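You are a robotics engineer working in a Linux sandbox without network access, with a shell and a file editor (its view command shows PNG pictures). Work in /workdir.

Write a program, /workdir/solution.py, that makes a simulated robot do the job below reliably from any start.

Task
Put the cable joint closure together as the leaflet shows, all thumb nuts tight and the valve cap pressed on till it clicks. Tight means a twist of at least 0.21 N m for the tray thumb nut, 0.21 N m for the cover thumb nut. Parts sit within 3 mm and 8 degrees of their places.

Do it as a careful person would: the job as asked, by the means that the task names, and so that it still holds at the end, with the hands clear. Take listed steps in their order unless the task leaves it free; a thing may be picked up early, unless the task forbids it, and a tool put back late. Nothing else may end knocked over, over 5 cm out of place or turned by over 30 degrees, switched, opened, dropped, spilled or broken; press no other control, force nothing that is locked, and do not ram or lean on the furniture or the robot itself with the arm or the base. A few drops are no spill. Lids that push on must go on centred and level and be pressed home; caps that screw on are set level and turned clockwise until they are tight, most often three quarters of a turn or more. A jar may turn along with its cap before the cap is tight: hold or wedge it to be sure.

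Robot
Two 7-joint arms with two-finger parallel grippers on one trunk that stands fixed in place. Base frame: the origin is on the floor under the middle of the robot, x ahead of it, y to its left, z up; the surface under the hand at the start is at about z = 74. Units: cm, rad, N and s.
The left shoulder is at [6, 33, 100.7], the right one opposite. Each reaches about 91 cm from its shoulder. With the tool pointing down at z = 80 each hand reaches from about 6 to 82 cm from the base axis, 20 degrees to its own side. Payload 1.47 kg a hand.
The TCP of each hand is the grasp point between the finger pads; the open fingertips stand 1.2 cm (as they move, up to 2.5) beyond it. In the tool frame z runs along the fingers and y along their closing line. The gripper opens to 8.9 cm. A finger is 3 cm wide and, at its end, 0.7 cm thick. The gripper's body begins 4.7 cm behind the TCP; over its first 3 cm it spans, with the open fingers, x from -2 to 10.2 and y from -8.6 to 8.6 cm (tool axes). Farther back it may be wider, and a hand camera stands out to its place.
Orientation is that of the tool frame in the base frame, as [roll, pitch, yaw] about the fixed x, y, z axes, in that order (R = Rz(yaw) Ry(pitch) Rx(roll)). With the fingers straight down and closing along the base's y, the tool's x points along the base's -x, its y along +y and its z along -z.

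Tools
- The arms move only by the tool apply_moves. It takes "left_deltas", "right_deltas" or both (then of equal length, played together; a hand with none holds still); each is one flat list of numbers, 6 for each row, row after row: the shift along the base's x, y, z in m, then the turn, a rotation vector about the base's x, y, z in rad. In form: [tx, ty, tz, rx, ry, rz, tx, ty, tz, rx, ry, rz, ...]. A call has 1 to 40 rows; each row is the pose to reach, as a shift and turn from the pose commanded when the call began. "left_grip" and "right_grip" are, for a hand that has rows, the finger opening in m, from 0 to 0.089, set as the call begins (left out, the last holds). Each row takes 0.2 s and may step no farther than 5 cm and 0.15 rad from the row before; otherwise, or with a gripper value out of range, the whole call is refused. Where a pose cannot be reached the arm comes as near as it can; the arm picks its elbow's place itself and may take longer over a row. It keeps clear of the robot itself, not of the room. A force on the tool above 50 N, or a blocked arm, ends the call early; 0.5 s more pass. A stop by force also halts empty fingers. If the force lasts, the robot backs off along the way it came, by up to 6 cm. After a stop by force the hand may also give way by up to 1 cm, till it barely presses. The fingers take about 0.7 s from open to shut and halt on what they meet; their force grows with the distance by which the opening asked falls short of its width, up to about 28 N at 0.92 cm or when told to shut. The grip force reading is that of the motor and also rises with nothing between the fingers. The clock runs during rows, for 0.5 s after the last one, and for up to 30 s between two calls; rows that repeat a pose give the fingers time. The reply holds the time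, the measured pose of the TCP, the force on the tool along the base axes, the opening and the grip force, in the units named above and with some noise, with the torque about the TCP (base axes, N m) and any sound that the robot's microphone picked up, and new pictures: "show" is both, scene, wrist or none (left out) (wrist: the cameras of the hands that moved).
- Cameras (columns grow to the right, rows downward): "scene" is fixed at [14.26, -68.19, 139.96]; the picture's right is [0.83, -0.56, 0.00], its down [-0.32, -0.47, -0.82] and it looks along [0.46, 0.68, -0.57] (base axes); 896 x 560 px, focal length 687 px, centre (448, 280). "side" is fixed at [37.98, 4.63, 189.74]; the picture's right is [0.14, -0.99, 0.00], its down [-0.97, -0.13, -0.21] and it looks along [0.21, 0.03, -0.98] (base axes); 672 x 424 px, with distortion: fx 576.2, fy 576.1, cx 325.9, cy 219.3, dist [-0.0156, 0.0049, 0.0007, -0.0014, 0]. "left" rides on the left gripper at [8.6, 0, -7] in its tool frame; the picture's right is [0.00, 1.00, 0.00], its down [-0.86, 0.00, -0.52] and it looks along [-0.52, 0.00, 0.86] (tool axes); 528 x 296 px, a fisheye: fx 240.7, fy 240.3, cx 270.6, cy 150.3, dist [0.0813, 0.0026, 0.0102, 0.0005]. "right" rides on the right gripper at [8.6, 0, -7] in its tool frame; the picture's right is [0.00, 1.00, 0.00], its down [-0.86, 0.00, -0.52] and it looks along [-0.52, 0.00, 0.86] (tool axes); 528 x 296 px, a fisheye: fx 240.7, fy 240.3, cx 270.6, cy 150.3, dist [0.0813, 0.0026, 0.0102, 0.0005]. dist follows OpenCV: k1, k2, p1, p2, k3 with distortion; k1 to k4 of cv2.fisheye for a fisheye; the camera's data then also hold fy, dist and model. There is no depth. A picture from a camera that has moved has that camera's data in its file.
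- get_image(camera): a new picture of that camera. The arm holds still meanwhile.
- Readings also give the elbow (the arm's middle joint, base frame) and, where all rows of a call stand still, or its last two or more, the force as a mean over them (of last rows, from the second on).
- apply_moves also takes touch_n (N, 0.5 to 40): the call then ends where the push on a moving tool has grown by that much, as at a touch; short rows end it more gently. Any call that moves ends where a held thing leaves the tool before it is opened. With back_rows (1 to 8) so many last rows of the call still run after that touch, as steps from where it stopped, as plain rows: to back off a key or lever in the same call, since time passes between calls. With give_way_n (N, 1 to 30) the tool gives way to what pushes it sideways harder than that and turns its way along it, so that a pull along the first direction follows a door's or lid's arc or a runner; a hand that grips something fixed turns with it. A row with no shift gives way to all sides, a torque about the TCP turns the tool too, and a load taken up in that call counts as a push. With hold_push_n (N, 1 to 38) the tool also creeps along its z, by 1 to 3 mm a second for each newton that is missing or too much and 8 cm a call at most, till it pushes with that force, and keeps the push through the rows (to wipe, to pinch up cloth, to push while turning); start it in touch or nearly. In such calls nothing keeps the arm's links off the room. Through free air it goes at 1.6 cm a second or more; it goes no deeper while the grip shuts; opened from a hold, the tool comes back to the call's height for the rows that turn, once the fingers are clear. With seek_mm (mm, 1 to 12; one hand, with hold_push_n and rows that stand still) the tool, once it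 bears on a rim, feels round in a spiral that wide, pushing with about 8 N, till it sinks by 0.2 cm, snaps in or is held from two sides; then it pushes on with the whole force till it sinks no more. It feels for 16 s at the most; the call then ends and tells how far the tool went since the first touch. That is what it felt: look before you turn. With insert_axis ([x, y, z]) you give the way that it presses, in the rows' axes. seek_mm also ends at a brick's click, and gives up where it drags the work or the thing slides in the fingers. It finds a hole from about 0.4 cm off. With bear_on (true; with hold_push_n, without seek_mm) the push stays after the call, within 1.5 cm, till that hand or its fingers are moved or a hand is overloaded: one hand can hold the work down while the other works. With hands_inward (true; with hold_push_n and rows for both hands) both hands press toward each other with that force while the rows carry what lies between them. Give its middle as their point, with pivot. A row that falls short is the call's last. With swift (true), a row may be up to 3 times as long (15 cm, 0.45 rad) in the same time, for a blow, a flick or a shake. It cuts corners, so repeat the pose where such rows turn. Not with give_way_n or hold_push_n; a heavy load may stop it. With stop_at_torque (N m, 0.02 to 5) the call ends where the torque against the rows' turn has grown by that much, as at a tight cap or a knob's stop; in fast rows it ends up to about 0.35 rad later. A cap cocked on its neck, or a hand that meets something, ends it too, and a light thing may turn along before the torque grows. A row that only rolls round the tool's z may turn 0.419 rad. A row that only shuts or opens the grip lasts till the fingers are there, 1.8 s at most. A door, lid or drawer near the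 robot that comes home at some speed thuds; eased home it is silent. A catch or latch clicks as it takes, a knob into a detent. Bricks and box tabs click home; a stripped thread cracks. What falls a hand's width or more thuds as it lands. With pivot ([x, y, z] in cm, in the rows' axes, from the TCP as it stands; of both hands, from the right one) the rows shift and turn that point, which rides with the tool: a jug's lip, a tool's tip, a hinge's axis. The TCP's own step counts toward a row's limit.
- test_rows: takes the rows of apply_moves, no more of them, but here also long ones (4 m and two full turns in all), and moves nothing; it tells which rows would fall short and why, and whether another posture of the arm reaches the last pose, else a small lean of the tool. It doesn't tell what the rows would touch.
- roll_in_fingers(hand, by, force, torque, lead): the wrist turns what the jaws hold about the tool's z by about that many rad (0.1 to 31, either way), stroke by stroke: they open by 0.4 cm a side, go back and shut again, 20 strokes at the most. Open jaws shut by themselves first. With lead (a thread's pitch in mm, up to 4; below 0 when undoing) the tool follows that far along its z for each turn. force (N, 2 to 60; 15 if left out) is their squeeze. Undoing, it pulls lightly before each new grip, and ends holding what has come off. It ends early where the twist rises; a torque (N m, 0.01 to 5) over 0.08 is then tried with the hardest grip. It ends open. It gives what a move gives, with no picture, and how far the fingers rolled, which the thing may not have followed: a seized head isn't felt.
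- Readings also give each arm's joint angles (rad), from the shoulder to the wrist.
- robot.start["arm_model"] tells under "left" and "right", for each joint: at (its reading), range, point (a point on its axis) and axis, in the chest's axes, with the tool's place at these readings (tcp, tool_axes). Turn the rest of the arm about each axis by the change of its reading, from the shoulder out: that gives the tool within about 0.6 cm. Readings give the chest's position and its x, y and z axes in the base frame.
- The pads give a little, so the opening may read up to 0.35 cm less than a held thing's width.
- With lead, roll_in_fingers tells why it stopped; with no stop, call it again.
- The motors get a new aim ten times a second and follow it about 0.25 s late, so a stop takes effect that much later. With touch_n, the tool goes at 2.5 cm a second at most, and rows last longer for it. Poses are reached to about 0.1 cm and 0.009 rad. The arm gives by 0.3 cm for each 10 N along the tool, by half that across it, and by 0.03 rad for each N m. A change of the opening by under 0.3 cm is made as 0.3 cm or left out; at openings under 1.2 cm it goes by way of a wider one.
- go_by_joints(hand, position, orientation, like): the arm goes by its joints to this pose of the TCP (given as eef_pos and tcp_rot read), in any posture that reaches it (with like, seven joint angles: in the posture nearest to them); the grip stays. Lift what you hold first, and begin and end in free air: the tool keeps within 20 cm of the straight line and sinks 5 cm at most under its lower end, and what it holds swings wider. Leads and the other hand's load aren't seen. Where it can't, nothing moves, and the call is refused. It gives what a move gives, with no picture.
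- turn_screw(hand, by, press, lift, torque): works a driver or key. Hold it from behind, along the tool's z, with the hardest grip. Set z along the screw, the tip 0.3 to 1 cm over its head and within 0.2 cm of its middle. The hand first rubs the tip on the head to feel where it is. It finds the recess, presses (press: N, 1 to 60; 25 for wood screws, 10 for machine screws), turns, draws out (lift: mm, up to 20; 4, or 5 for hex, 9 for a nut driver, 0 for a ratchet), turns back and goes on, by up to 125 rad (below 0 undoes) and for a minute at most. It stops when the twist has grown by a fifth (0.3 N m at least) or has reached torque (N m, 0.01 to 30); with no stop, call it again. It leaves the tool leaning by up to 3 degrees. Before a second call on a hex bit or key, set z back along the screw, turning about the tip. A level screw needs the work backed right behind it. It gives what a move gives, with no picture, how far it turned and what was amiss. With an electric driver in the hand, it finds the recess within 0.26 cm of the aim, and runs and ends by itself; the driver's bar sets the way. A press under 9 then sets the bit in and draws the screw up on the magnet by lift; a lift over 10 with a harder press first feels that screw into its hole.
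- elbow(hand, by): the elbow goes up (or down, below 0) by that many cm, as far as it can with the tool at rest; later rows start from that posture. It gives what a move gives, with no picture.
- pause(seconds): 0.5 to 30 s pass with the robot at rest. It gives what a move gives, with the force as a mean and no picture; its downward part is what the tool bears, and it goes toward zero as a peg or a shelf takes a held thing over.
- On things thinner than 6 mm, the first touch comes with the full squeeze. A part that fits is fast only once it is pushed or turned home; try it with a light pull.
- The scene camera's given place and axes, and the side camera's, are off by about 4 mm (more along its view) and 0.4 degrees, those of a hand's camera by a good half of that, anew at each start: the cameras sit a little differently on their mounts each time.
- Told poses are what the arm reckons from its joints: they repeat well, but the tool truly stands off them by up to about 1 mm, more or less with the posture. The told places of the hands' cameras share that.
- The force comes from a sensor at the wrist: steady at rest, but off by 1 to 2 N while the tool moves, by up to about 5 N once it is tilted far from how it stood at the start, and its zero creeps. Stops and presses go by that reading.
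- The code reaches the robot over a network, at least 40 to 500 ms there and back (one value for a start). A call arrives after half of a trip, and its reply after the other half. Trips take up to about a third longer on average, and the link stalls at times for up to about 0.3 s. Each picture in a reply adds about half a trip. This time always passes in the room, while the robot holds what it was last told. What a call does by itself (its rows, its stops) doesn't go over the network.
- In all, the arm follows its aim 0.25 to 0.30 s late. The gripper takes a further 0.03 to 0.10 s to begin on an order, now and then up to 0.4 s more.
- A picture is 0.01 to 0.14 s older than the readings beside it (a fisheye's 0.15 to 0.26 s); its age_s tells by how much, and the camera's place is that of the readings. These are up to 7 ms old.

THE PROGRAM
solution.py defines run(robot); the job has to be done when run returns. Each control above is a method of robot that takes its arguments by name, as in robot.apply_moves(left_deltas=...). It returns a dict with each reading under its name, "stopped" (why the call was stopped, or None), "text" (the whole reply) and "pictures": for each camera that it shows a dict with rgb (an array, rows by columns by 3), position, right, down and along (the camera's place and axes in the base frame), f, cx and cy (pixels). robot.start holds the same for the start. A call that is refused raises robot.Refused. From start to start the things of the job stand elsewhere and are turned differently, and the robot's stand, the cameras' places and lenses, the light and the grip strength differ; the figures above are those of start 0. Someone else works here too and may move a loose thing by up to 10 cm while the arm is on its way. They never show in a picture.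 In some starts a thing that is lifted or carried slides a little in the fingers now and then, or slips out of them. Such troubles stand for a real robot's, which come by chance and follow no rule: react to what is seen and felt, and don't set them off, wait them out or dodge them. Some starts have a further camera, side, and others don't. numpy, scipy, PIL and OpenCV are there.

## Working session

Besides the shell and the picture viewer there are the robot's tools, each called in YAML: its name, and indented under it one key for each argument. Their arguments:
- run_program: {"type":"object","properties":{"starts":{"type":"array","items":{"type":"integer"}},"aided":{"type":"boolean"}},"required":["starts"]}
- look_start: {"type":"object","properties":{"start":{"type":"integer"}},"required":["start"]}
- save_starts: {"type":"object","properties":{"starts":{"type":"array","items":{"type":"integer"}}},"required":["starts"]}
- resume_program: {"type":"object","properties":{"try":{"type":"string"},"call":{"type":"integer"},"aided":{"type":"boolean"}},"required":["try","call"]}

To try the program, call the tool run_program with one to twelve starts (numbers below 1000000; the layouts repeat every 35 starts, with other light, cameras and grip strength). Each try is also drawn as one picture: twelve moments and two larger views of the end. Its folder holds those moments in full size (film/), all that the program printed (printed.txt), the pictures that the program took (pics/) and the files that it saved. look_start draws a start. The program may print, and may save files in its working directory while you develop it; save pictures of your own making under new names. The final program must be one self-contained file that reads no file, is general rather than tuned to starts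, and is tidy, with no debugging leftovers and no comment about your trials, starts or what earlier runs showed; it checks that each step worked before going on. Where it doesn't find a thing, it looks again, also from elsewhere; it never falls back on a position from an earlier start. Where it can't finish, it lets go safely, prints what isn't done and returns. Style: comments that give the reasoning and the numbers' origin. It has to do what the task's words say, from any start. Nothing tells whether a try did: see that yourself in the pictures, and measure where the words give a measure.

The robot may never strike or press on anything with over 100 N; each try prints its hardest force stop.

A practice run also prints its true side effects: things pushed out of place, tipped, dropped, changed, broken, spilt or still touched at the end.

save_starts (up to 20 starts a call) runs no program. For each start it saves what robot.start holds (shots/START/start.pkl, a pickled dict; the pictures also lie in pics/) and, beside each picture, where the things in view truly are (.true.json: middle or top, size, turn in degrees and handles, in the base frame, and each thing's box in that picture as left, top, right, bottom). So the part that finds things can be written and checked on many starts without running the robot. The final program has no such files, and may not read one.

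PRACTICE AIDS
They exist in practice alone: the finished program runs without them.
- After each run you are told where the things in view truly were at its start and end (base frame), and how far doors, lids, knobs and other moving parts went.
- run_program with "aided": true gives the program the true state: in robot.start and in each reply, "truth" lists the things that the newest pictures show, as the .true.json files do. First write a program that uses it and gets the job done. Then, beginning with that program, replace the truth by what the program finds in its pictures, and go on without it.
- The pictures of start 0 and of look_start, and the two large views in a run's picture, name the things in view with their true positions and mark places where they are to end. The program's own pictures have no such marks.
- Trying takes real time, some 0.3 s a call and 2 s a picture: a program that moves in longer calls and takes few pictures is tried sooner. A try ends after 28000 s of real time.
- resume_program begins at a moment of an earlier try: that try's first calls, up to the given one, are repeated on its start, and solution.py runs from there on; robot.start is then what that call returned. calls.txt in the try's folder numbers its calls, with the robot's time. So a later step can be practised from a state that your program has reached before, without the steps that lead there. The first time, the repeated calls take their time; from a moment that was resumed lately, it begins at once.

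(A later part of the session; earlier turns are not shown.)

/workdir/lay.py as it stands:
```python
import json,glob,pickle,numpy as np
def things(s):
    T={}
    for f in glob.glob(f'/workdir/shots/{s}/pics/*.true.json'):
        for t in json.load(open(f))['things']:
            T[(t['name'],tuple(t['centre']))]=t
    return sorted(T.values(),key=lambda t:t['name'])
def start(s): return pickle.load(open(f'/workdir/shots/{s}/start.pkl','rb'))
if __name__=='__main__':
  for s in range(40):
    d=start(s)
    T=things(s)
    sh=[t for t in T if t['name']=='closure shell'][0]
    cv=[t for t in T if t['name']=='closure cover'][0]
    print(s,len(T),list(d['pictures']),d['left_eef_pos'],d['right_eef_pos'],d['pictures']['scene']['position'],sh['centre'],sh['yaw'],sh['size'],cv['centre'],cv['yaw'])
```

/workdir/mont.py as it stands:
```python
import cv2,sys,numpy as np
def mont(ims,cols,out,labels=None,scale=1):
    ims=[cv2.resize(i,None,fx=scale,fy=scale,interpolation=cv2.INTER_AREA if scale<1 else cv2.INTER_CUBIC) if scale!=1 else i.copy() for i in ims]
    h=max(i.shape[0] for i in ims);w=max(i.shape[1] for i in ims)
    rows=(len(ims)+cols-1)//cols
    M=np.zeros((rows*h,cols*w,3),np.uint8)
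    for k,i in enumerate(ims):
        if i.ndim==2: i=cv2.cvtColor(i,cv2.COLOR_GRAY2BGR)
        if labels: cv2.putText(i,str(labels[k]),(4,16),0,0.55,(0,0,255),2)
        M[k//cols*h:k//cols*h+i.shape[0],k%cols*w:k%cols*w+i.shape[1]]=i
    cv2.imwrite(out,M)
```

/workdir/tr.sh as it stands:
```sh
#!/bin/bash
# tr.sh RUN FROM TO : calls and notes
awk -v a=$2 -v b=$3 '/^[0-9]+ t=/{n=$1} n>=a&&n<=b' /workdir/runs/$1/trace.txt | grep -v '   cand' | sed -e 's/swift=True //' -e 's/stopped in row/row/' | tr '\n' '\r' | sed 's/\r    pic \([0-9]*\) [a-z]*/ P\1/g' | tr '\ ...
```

View /workdir/v/a.png

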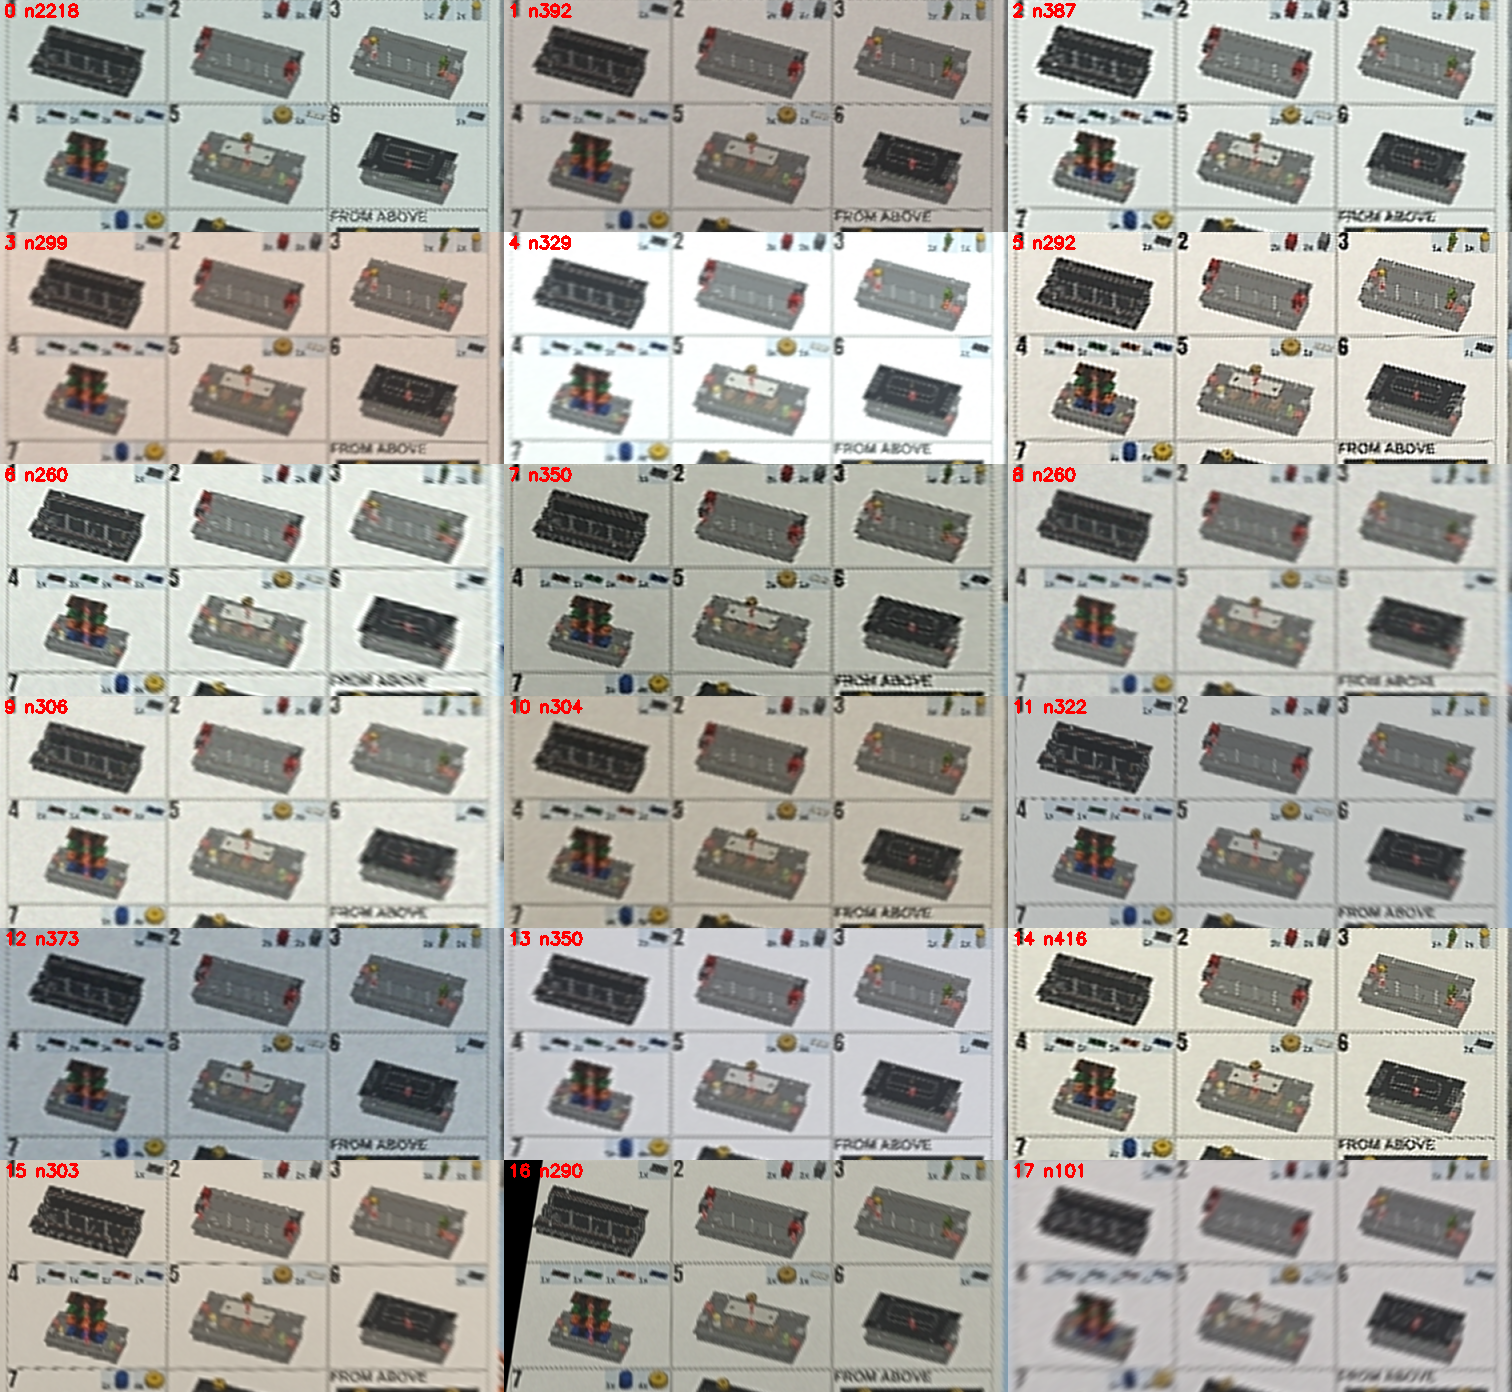

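```bash
cd /workdir && python3 - <<'E'
import pickle,numpy as np,cv2
ims,lab=pickle.load(open('/tmp/lf.pkl','rb'))
def chroma(i):
    f=cv2.GaussianBlur(i.astype('f4'),(0,0),3); f/=np.median(f[60:300].reshape(-1,3),axis=0); c=f-f.mean(2,keepdims=True)
    return c
for name,(y0,y1,x0,x1) in dict(seals=(60,165,225,410),trays=(200,290,50,170)).items():
    r=chroma(ims[0])[y0:y1,x0:x1].ravel()
    print(name,[round(float(np.corrcoef(r,chroma(i)[y0:y1,x0:x1].ravel())[0,1]),2) for i in ims])
E
./tr.sh 008_start1 17 52 200
```

```text
seals [1.0, 0.99, 0.99, 0.98, 0.96, 0.98, 0.98, 0.98, 0.98, 0.98, 0.97, 0.98, 0.97, 0.99, 0.98, 0.97, 0.95, 0.95, 0.98, 0.99, 0.99, 0.94, 0.98, 0.77, 0.98, 0.96, 0.99, 0.96, 0.92, 0.96, 0.98, 0.99, 0.98, 0.98, 0.98]
trays [1.0, 0.99, 0.99, 0.98, 0.98, 0.98, 0.99, 0.99, 0.99, 0.99, 0.97, 0.99, 0.99, 0.99, 0.99, 0.98, 0.98, 0.89, 0.98, 0.99, 0.98, 0.97, 0.98, -0.3, 0.98, 0.99, 0.98, 0.99, 0.94, 0.95, 0.98, 0.99, 0.99, 0.99, 0.99]
17 t=54.5 left=12x[0.0,-0.01,0.0,0.0,0.0,-2.1] -> p=[56.09,-4.09,92.03] F=[0.2,0.1,0.0] Tz=0.01 w=8.87 g=0.1 q=[0.4,0.6,0.3,1.4,-0.2,1.2,-2.0] P17
# calib left <56.01,-3.96,74.00 y-89.9 t0.0> [8.507,0.056,-6.98] [270.436,149.869] [241.178,240.777]
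# calib right <55.99,-4.03,74.00 y-90.0 t0.0> [8.524,-0.117,-6.845] [270.265,149.698] [239.839,239.44]
# ends [0.848, 0.784]
# calib left <56.01,-3.96,74.00 y-89.9 t0.0> [8.506,0.057,-6.981] [270.37,149.562] [241.192,240.791]
# calib right <55.99,-4.03,74.00 y-90.0 t0.0> [8.512,-0.124,-6.817] [270.212,149.435] [239.583,239.184]
# ends [0.848, 0.785]
# search cover
# search blue tray
# search orange tray
# search green tray
# search tray lid
# search earth link
# search leaflet
# search cartridge
# search blanking seal
# search cover thumb nut
# search valve cap
# search cable seal
18 t=75.5 left_grip=0.089 left=15x[-18.69,56.12,-0.99,-0.61,-0.13,2.68] -> p=[37.35,52.08,90.98] F=[0.7,0.2,-0.6] Tz=-0.01 w=8.87 g=0.1 q=[-0.2,-0.5,-0.5,2.8,0.1,0.5,-0.7] P18
19 t=78.1 left_grip=0.089 left=8x[22.01,-0.01,0.01,0.0,-0.0,0.0] -> p=[59.42,52.02,91.01] F=[1.1,0.2,-0.8] Tz=0.0 w=8.87 g=0.0 q=[0.1,0.2,-0.5,2.2,0.6,0.5,-0.8] P19
20 t=80.8 left_grip=0.089 left=9x[17.99,-21.99,0.0,0.0,-0.0,-0.0] -> p=[77.37,30.04,91.02] F=[0.8,0.1,-0.3] Tz=0.0 w=8.87 g=0.1 q=[0.4,0.6,-0.4,1.5,0.4,0.6,-0.2] P20
21 t=83.4 left_grip=0.089 left=8x[-18.0,-2.99,-0.0,0.0,-0.0,-0.0] -> p=[59.41,27.06,91.07] F=[1.4,-0.1,-0.9] Tz=0.01 w=8.87 g=0.1 q=[0.7,0.1,-0.6,2.3,-0.0,0.3,0.2] P21
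22 t=86.1 left_grip=0.089 left=9x[9.99,-24.0,-0.02,0.0,-0.0,-0.0] -> p=[69.39,3.04,91.02] F=[0.8,0.5,-1.0] Tz=-0.03 w=8.87 g=0.1 q=[0.9,0.6,-0.5,1.6,0.1,0.6,0.4] P22
23 t=88.6 left_grip=0.089 left=8x[-18.0,0.01,-0.0,-0.0,0.0,-0.0] -> p=[51.36,3.05,90.98] F=[0.7,0.3,-0.9] Tz=-0.02 w=8.87 g=0.1 q=[1.4,0.2,-0.8,2.2,-0.4,0.5,0.9] P23
24 t=91.0 left_grip=0.089 left=7x[-17.99,0.0,0.01,0.0,0.0,0.0] -> p=[33.43,3.14,91.04] F=[1.1,0.3,-0.8] Tz=-0.01 w=8.87 g=0.0 q=[1.6,-0.3,-0.6,2.6,-0.9,0.8,1.6] P24
25 t=93.7 left_grip=0.089 left=9x[1.98,23.98,-0.01,0.0,0.0,0.0] -> p=[35.34,27.01,91.02] F=[1.2,0.1,-0.8] Tz=0.01 w=8.87 g=0.0 q=[1.0,-1.2,-0.8,3.0,-1.1,1.0,1.0] P25
26 t=96.0 left=7x[2.63,22.96,6.98,0.0,0.45,0.0] -> p=[37.95,50.01,98.05] F=[0.3,0.6,0.0] Tz=0.01 w=8.87 g=0.1 q=[1.0,-1.1,-1.0,2.3,-0.9,1.6,0.3]
27 t=98.0 right_grip=0.089 right=6x[-0.68,-2.13,-6.85,0.0,-0.45,0.0] -> p=[37.31,-52.08,91.19] F=[0.2,0.4,0.2] Tz=-0.03 w=8.87 g=0.0 q=[0.6,-1.5,-1.2,2.7,-1.3,1.2,0.2] P26
28 t=100.5 right_grip=0.089 right=8x[22.0,-0.01,-0.01,-0.0,0.0,0.0] -> p=[59.33,-52.07,91.15] F=[0.3,0.2,-0.1] Tz=-0.01 w=8.87 g=0.2 q=[1.5,-1.3,-1.5,2.1,-1.5,1.1,0.4] P27
29 t=103.2 right_grip=0.089 right=9x[17.99,21.98,0.0,-0.0,-0.0,0.0] -> p=[77.28,-30.11,91.11] F=[0.3,0.0,-0.4] Tz=0.0 w=8.87 g=0.0 q=[2.3,-1.3,-1.6,1.4,-1.5,1.2,0.7] P28
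30 t=105.8 right_grip=0.089 right=8x[-17.99,3.0,0.01,-0.0,-0.0,0.0] -> p=[59.3,-27.15,91.15] F=[0.4,0.3,-0.1] Tz=-0.02 w=8.87 g=0.0 q=[1.9,-1.1,-1.4,2.2,-1.5,1.2,1.0] P29
31 t=108.5 right_grip=0.089 right=9x[10.0,24.01,0.0,-0.0,0.0,0.0] -> p=[69.33,-3.13,91.15] F=[-0.1,0.2,0.0] Tz=-0.02 w=8.87 g=0.0 q=[2.8,-1.2,-1.7,1.5,-1.6,1.3,1.2] P30
32 t=111.0 right_grip=0.089 right=8x[-18.01,0.0,0.0,-0.0,0.0,0.0] -> p=[51.33,-3.17,91.12] F=[0.4,0.1,0.2] Tz=-0.01 w=8.87 g=0.1 q=[2.5,-1.0,-1.5,2.1,-1.5,1.3,1.5] P31
33 t=113.5 right_grip=0.089 right=8x[-18.01,0.01,0.01,0.0,0.0,-0.0] -> p=[33.32,-3.16,91.17] F=[0.4,0.0,-0.2] Tz=-0.01 w=8.87 g=0.1 q=[2.4,-1.0,-1.2,2.5,-1.3,1.4,1.9] P32
34 t=116.3 right_grip=0.089 right=9x[1.99,-23.99,-0.0,0.0,0.0,-0.0] -> p=[35.24,-27.12,91.16] F=[0.2,0.1,-0.2] Tz=-0.01 w=8.87 g=0.1 q=[1.4,-1.6,-0.9,3.0,-1.4,1.6,1.2] P33
# search cable seal
# tones [0.890999972820282,0.8130000233650208,0.828000009059906,0.8809999823570251,0.4440000057220459]
# tones [0.23199999332427979,0.7950000166893005]
# PLAN blue tray 1.079 right True 0.700 <37.68,-37.27,74.00 y3.6 t0.0> <37.68,-37.27,76.38 y3.6 t180.0> <55.99,-4.03,77.58 y90.0 t180.0>
35 t=120.3 right_grip=0.068 right=6x[2.4,-10.15,-4.78,-0.01,0.45,0.06] -> p=[37.69,-37.26,86.38] F=[0.2,-0.1,0.0] Tz=0.0 w=6.8 g=0.0 q=[1.4,-1.6,-1.2,2.6,-1.3,1.8,0.8] P34
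# track blue tray 0.875 <37.76,-37.29,74.00 y3.9 t0.0> [0.079,-0.016,0.0]
36 t=122.2 right=5x[0.08,-0.02,-6.8,0.0,0.0,0.01] -> p=[37.72,-37.28,79.57] F=[0.5,0.2,0.2] Tz=0.0 w=6.8 g=0.0 q=[1.3,-1.6,-1.4,2.6,-1.5,1.7,0.8] P35
# track blue tray 0.858 <37.74,-37.27,74.00 y3.9 t0.0> [-0.028,0.016,0.0]
# track blue tray 0.897 <37.74,-37.27,73.97 y3.9 t0.0> [0.007,-0.004,-0.027]
37 t=124.8 touch_n=4 right=8x[-0.01,0.01,-3.22,0.0,-0.0,-0.0] -> p=[37.77,-37.29,76.34] F=[0.4,-0.2,-0.1] Tz=0.0 w=6.8 g=0.1 q=[1.3,-1.6,-1.6,2.6,-1.6,1.6,0.8]
38 t=126.6 right_grip=0.0 right=1x[0.0,0.0,0.0,0.0,-0.0,0.0] -> p=[37.77,-37.3,76.36] F=[0.6,0.2,-0.2] Tz=0.0 w=5.4 g=23.8 q=[1.3,-1.6,-1.6,2.7,-1.6,1.6,0.7]
# gripped 0.000 [0.027,-0.026,0.01]
39 t=127.8 right=2x[0.0,-0.0,4.0,-0.0,-0.0,-0.0] -> p=[37.73,-37.27,80.4] F=[0.4,-0.1,-0.4] Tz=0.0 w=5.4 g=23.7 q=[1.3,-1.6,-1.4,2.6,-1.5,1.7,0.8]
40 t=130.9 right=12x[18.24,33.28,8.63,-0.0,-0.0,1.5] -> p=[56.02,-3.96,88.99] F=[0.4,-0.1,-0.6] Tz=-0.01 w=5.4 g=23.7 q=[2.7,-1.4,-1.4,1.6,-1.4,1.7,-0.4] P36
# inhand blue tray 0.069 [0.019,0.02,-0.061] [-0.001,0.004,0.004] 0.778 0.806
# track shell 0.845 <56.10,-4.09,73.97 y-90.3 t0.0> [0.11,-0.06,-0.027]
41 t=132.5 right=3x[0.1,-0.07,-5.24,0.0,-0.0,-0.0] -> p=[56.1,-4.05,83.73] F=[0.2,-0.1,-0.5] Tz=0.0 w=5.4 g=23.6 q=[2.7,-1.4,-1.5,1.6,-1.4,1.6,-0.4]
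42 t=136.6 touch_n=4.0 right=15x[0.0,-0.0,-6.49,0.0,0.0,-0.0] -> p=[56.11,-4.03,77.6] F=[0.3,0.2,0.4] Tz=-0.01 w=5.4 g=23.9 q=[2.7,-1.5,-1.6,1.7,-1.5,1.6,-0.3] !! row 15 (right hand): touch
# touch blue tray [0.01,0.033,0.04]
43 t=138.6 hold_push_n=6.0 right=6x[0.0,0.0,0.0,0.0,-0.0,-0.0] -> p=[56.14,-4.02,77.59] F=[-0.7,-1.5,5.2] Tz=0.06 w=5.4 g=24.2 q=[2.7,-1.5,-1.6,1.7,-1.5,1.6,-0.3]
# pressed blue tray [0.04,0.043,0.03] [-0.7,-1.5,5.2]
44 t=140.2 right_grip=0.06 right=1x[0.0,0.0,0.0,0.0,-0.0,-0.0] -> p=[56.12,-4.02,77.61] F=[-0.1,-0.3,0.1] Tz=-0.01 w=5.97 g=0.1 q=[2.7,-1.5,-1.6,1.7,-1.5,1.6,-0.3]
45 t=142.0 right=5x[0.02,0.01,7.0,0.0,-0.0,0.0] -> p=[56.12,-4.04,84.3] F=[0.5,0.1,-0.4] Tz=-0.01 w=5.97 g=0.2 q=[2.7,-1.4,-1.5,1.6,-1.4,1.6,-0.4] P37
# track shell 0.845 <56.07,-4.04,73.98 y-90.0 t0.1> [-0.032,0.047,0.011]
# seated blue tray 0.869 [0.083,0.062,-0.035]
# PLAN orange tray 0.686 right True 0.700 <66.94,-32.11,74.00 y8.0 t0.0> <66.94,-32.11,76.38 y8.0 t180.0> <56.06,-4.03,78.51 y90.0 t179.9>
46 t=145.2 right_grip=0.068 right=10x[10.82,-28.07,2.08,0.0,-0.0,-1.43] -> p=[66.93,-32.14,86.31] F=[0.4,0.1,0.0] Tz=0.0 w=6.76 g=0.1 q=[2.3,-1.4,-1.5,1.5,-1.4,1.7,0.5] P38
# track orange tray 0.880 <66.97,-32.23,74.00 y8.0 t0.0> [0.03,-0.12,0.0]
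47 t=147.2 right=5x[0.03,-0.11,-6.78,0.0,0.0,0.0] -> p=[66.99,-32.23,79.54] F=[0.7,0.3,-0.1] Tz=-0.01 w=6.76 g=0.0 q=[2.3,-1.5,-1.6,1.5,-1.5,1.6,0.5] P39
# track orange tray 0.902 <66.95,-32.21,74.00 y8.0 t0.0> [-0.018,0.026,0.0]
# track orange tray 0.909 <66.85,-32.23,73.94 y8.0 t0.2> [-0.105,-0.025,-0.061]
48 t=149.8 touch_n=4 right=8x[-0.14,-0.0,-3.25,0.0,-0.0,0.0] -> p=[66.86,-32.25,76.31] F=[0.5,0.1,0.0] Tz=-0.01 w=6.76 g=0.1 q=[2.3,-1.5,-1.6,1.5,-1.5,1.5,0.5]
49 t=151.5 right_grip=0.0 right=1x[0.0,0.0,0.0,-0.0,0.0,-0.0] -> p=[66.9,-32.22,76.27] F=[0.7,0.0,-0.1] Tz=-0.02 w=5.4 g=23.7 q=[2.3,-1.5,-1.6,1.5,-1.5,1.5,0.5]
# gripped 0.000 [0.059,0.015,-0.046]
50 t=152.9 right=3x[-0.02,-0.0,4.0,-0.0,0.0,0.0] -> p=[66.83,-32.22,80.28] F=[0.6,-0.1,-0.3] Tz=-0.01 w=5.4 g=23.5 q=[2.3,-1.5,-1.6,1.5,-1.5,1.6,0.5]
51 t=155.9 right=11x[-10.78,28.26,8.71,-0.01,0.0,1.43] -> p=[56.07,-3.95,88.99] F=[0.6,-0.2,-0.6] Tz=-0.01 w=5.4 g=23.8 q=[2.7,-1.4,-1.4,1.6,-1.4,1.7,-0.4] P40
# inhand orange tray 0.192 [0.173,-0.008,-0.03] [-0.001,-0.012,-0.004] 0.639 0.877
# track shell 0.843 <56.10,-4.07,73.97 y-90.2 t0.1> [0.035,-0.03,-0.018]
52 t=157.5 right=3x[0.03,-0.04,-5.3,0.0,-0.0,-0.0] -> p=[56.03,-4.0,83.66] F=[0.3,0.1,-0.3] Tz=0.0 w=5.4 g=23.6 q=[2.7,-1.4,-1.5,1.6,-1.4,1.6,-0.4]
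```

```bash
cd /workdir && python3 - <<'E'
import pickle,numpy as np,cv2
from mont import mont
ims,lab=pickle.load(open('/tmp/lf.pkl','rb'))
mont([ims[23],ims[28],cv2.resize(cv2.imread('shots/23/pics/000_scene.png'),(630,394))],3,'v/a.png',[23,28,'scene23'],0.8)
E
```

```text
(no output)
```

View /workdir/v/a.png

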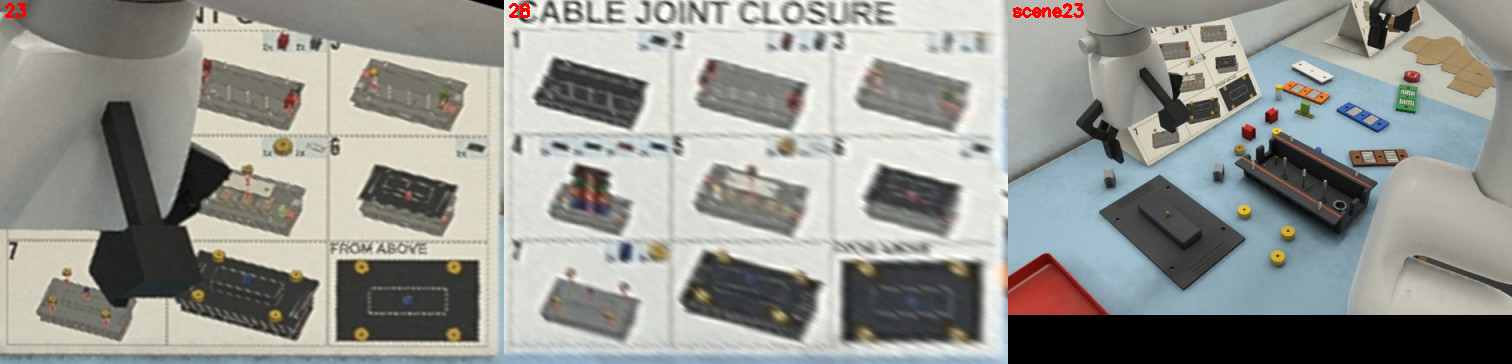

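```bash
cd /workdir && ./tr.sh 008_start1 53 68 170 | sed 's/ q=\[[^]]*\]*//'; echo; grep -E "^# (touch|pressed|seek|inhand|seated|gripped)" runs/008_start0/trace.txt runs/008_start14/trace.txt | cut -d: -f2- | cut -c1-110; python3 - <<'E'
from lay import *
d=start(3)
print(d['arm_model']['right']['range'])
E
```

```text
53 t=159.1 touch_n=4.0 right=13x[0.02,-0.0,-5.54,0.0,-0.0,0.0] -> p=[56.07,-4.03,82.67] F=[0.7,0.0,-0.5] Tz=-0.01 w=5.4 g=24.3 !! row 
# touch orange tray [-0.028,-0.025,4.224]
54 t=161.1 hold_push_n=6.0 right=6x[0.0,0.0,0.0,0.0,-0.0,0.0] -> p=[56.05,-4.1,81.37] F=[0.6,-2.3,-1.0] Tz=-0.01 w=5.4 g=23.9
# pressed orange tray [-0.048,-0.095,2.924] [0.6,-2.3,-1.0]
55 t=163.1 right=6x[0.05,0.1,7.63,0.0,-0.0,0.0] -> p=[56.11,-3.92,89.07] F=[0.5,0.3,-0.4] Tz=-0.01 w=5.4 g=23.8 P41
# inhand orange tray 0.311 [0.237,0.044,-0.198] [-0.0,0.01,0.003] 0.617 0.761
# track shell 0.831 <56.07,-4.06,74.01 y-90.1 t0.1> [-0.029,0.014,0.045]
56 t=164.7 right=3x[-0.03,-0.02,-5.28,0.0,-0.0,0.0] -> p=[56.06,-3.92,83.78] F=[0.2,0.4,-1.0] Tz=-0.01 w=5.4 g=23.5
57 t=166.4 touch_n=4.0 right=13x[0.0,-0.02,-5.56,-0.0,-0.0,0.0] -> p=[56.06,-4.01,82.7] F=[0.2,-0.4,-0.2] Tz=-0.02 w=5.4 g=24.4 !! row
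# touch orange tray [-0.007,-0.013,4.209]
58 t=168.4 hold_push_n=6.0 right=6x[0.0,0.0,0.0,0.0,0.0,0.0] -> p=[56.08,-4.09,82.05] F=[0.2,-1.7,-1.1] Tz=-0.01 w=5.4 g=24.4
# pressed orange tray [0.013,-0.093,3.559] [0.2,-1.7,-1.1]
59 t=170.4 right=6x[-0.01,0.09,6.95,0.0,-0.0,0.0] -> p=[56.08,-3.83,89.19] F=[0.7,0.1,-0.8] Tz=-0.01 w=5.4 g=23.2 P42
# inhand orange tray 0.278 [0.225,0.031,-0.162] [-0.0,0.006,0.002] 0.599 0.795
# track shell 0.841 <56.07,-4.03,73.97 y-90.0 t0.1> [-0.001,0.027,-0.036]
60 t=172.1 right=3x[-0.02,-0.14,-5.49,-0.0,0.0,0.0] -> p=[56.0,-4.02,83.69] F=[0.7,0.0,-0.8] Tz=-0.01 w=5.4 g=24.3
61 t=175.1 touch_n=4.0 right=13x[0.02,0.01,-5.55,-0.0,0.0,0.0] -> p=[56.09,-4.11,79.67] F=[1.0,-2.3,-0.2] Tz=-0.02 w=5.4 g=24.1 !! row
# touch orange tray [0.026,-0.139,1.215]
62 t=177.1 hold_push_n=6.0 right=6x[0.0,0.0,0.0,0.0,0.0,0.0] -> p=[56.07,-4.1,78.52] F=[0.8,-2.8,0.0] Tz=-0.01 w=5.4 g=23.4
# pressed orange tray [0.006,-0.129,0.065] [0.8,-2.8,0.0]
63 t=178.2 right_grip=0.06 right=1x[0.0,0.0,0.0,0.0,0.0,0.0] -> p=[56.04,-3.96,78.52] F=[0.7,-0.4,0.0] Tz=-0.01 w=5.97 g=0.2
64 t=180.0 right=5x[-0.03,-0.01,7.0,-0.0,0.0,-0.0] -> p=[56.05,-3.99,85.49] F=[0.5,0.4,0.0] Tz=-0.01 w=5.97 g=0.1 P43
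# track shell 0.843 <56.11,-4.08,73.96 y-90.2 t0.2> [0.04,-0.054,-0.011]
# seated orange tray 0.884 [0.015,-0.039,0.043]
# PLAN green tray 0.720 right True 0.700 <69.79,-52.56,74.00 y-7.3 t0.0> <69.79,-52.56,76.38 y-7.3 t180.0> <56.10,-4.07,79.44 y89.8 t179.8>
65 t=183.8 right_grip=0.068 right=13x[13.76,-48.52,0.87,0.0,0.0,-1.69] -> p=[69.83,-52.52,86.34] F=[0.7,0.1,0.0] Tz=-0.01 w=6.76 g=0.0 
# track green tray 0.835 <69.90,-52.33,74.00 y-7.6 t0.0> [0.109,0.233,0.0]
66 t=185.8 right=5x[0.1,0.22,-6.79,-0.0,-0.0,-0.01] -> p=[69.89,-52.3,79.58] F=[0.7,0.2,-0.3] Tz=-0.01 w=6.76 g=0.1 P45
# track green tray 0.841 <69.87,-52.34,74.00 y-7.6 t0.0> [-0.032,-0.012,0.0]
# track green tray 0.862 <69.88,-52.34,74.01 y-7.6 t0.1> [0.012,0.002,0.009]
67 t=188.2 touch_n=4 right=7x[-0.02,-0.02,-3.19,-0.0,-0.0,-0.0] -> p=[69.91,-52.34,76.38] F=[0.3,0.1,0.0] Tz=-0.01 w=6.76 g=0.1
68 t=189.9 right_grip=0.0 right=1x[0.0,0.0,0.0,-0.0,0.0,0.0] -> p=[69.89,-52.31,76.39] F=[0.4,0.2,0.0] Tz=-0.01 w=5.4 g=24.1
# gripped 0.000 [0.013,0.029,0.004]

# gripped -0.040 [0.016,0.018,0.04]
# inhand blanking seal 0.233 [-0.182,0.003,0.162] [-0.001,-0.008,0.002] 0.657 0.720
# touch blanking seal [-0.026,0.03,0.116]
# pressed blanking seal [0.214,-0.0,-0.324] [-9.4,2.1,22.2]
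# seated blanking seal 0.831 [-0.019,0.009,0.022]
# gripped 0.030 [0.02,-0.024,-0.042]
# inhand cable seal 0.079 [-0.082,-0.022,0.038] [0.0,-0.009,0.0] 0.692 0.727
# touch cable seal [0.087,0.0,0.085]
# pressed cable seal [0.287,-0.03,-0.275] [-7.4,1.6,22.8]
# seated cable seal 0.789 [0.006,0.014,0.045]
# gripped 0.030 [0.055,-0.062,-0.02]
# inhand cable seal 0.054 [-0.039,-0.012,0.042] [-0.003,-0.007,0.001] 0.707 0.757
# touch cable seal [-0.014,-0.023,0.076]
# pressed cable seal [0.166,-0.043,-0.354] [-8.9,5.4,21.8]
# gripped 0.030 [-0.032,-0.006,-0.034]
# inhand cable seal 0.083 [-0.099,-0.005,0.056] [-0.002,-0.027,0.001] 0.735 0.802
# touch cable seal [0.034,-0.02,0.138]
# pressed cable seal [0.234,-0.05,-0.312] [-9.0,6.3,21.9]
# gripped 0.030 [0.018,-0.022,-0.004]
# inhand cable seal 0.090 [0.091,-0.022,-0.024] [0.0,0.004,-0.0] 0.692 0.749
# touch cable seal [-0.054,0.056,2.736]
# pressed cable seal [-0.024,0.016,-0.034] [-4.5,-3.8,13.1]
# seated cable seal 0.763 [-0.047,0.005,0.061]
# gripped -0.040 [-0.028,0.026,0.059]
# inhand blanking seal 0.162 [-0.164,-0.009,0.098] [0.0,-0.02,0.001] 0.687 0.740
# touch blanking seal [0.034,0.001,-0.007]
# pressed blanking seal [0.194,0.021,-0.337] [-8.4,-7.1,22.3]
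# gripped -0.040 [0.029,-0.062,0.034]
# inhand blanking seal 0.213 [-0.161,-0.008,0.152] [-0.001,-0.007,0.0] 0.662 0.727
# touch blanking seal [0.04,0.048,0.075]
# pressed blanking seal [0.26,0.048,-0.355] [-7.6,-6.6,22.3]
# seated blanking seal 0.797 [-0.056,0.021,-0.077]
# gripped -0.010 [0.014,0.042,-0.011]
# inhand cartridge 0.120 [0.047,-0.016,-0.106] [-0.0,-0.004,-0.0] 0.493 0.600
# touch cartridge [0.029,-0.035,1.339]
# pressed cartridge [0.099,0.015,-0.091] [-6.2,1.5,11.5]
# seated cartridge 0.676 [0.006,0.045,-0.076]
# gripped -0.010 [-0.017,0.017,-0.027]
# inhand earth link 0.117 [-0.036,-0.001,-0.107] [0.0,-0.033,0.0] 0.708 0.688
# touch earth link [-0.001,0.052,-0.071]
# pressed earth link [-0.001,0.082,-0.071] [-5.7,-3.6,11.5]
# seated earth link 0.725 [-0.016,-0.0,-0.055]
# gripped 0.000 [0.004,-0.003,-0.024]
# inhand cartridge 0.041 [0.016,0.01,-0.032] [0.001,-0.008,0.001] 0.646 0.691
# gripped 0.000 [0.012,-0.041,0.01]
# inhand cartridge 0.259 [0.193,-0.015,-0.199] [-0.0,0.013,-0.0] 0.565 0.651
# touch cartridge [0.02,0.018,-0.092]
# pressed cartridge [0.07,0.028,-0.112] [-4.7,1.7,10.4]
# seated cartridge 0.684 [0.007,0.04,-0.092]
# gripped 0.000 [0.023,0.021,0.025]
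# inhand earth link 0.096 [-0.089,-0.007,0.058] [0.0,-0.028,-0.0] 0.671 0.617
# touch earth link [-0.022,-0.009,-0.091]
# pressed earth link [0.008,0.001,-0.101] [-5.2,-1.1,10.6]
# seated earth link 0.675 [-0.016,-0.009,-0.154]
# gripped -0.040 [0.033,0.025,0.004]
# inhand blanking seal 0.078 [-0.086,0.01,0.037] [0.001,-0.014,0.0] 0.606 0.648
# touch blanking seal [-0.027,-0.015,2.834]
# pressed blanking seal [-0.017,-0.015,0.034] [-3.7,-2.9,9.5]
# seated blanking seal 0.805 [-0.004,0.032,0.224]
# gripped -0.070 [0.037,-0.01,-0.018]
# inhand blanking seal 0.087 [-0.109,-0.01,-0.075] [-0.001,-0.064,0.0] 0.361 0.715
# gripped -0.040 [0.035,-0.037,0.0]
# inhand blanking seal 0.139 [-0.124,0.013,0.102] [0.001,-0.018,0.0] 0.521 0.600
# touch blanking seal [0.021,-0.015,0.02]
# pressed blanking seal [0.141,-0.005,-0.16] [-9.8,-1.8,25.3]
# seated blanking seal 0.798 [-0.011,0.015,-0.017]
# gripped 0.000 [0.017,0.052,0.019]
# inhand blue tray 0.201 [0.067,0.001,-0.189] [-0.0,0.021,0.0] 0.737 0.765
# touch blue tray [0.035,-0.029,0.041]
# pressed blue tray [0.045,-0.019,0.031] [-2.2,-1.1,5.2]
# seated blue tray 0.857 [0.152,0.039,-0.043]
[[-3.05433, 3.05433], [-2.02458, 2.05949], [-3.05433, 3.05433], [-0.05236, 3.15905], [-3.05433, 3.05433], [-1.65806, 3.10669], [-3.05433, 3.05433]]
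```

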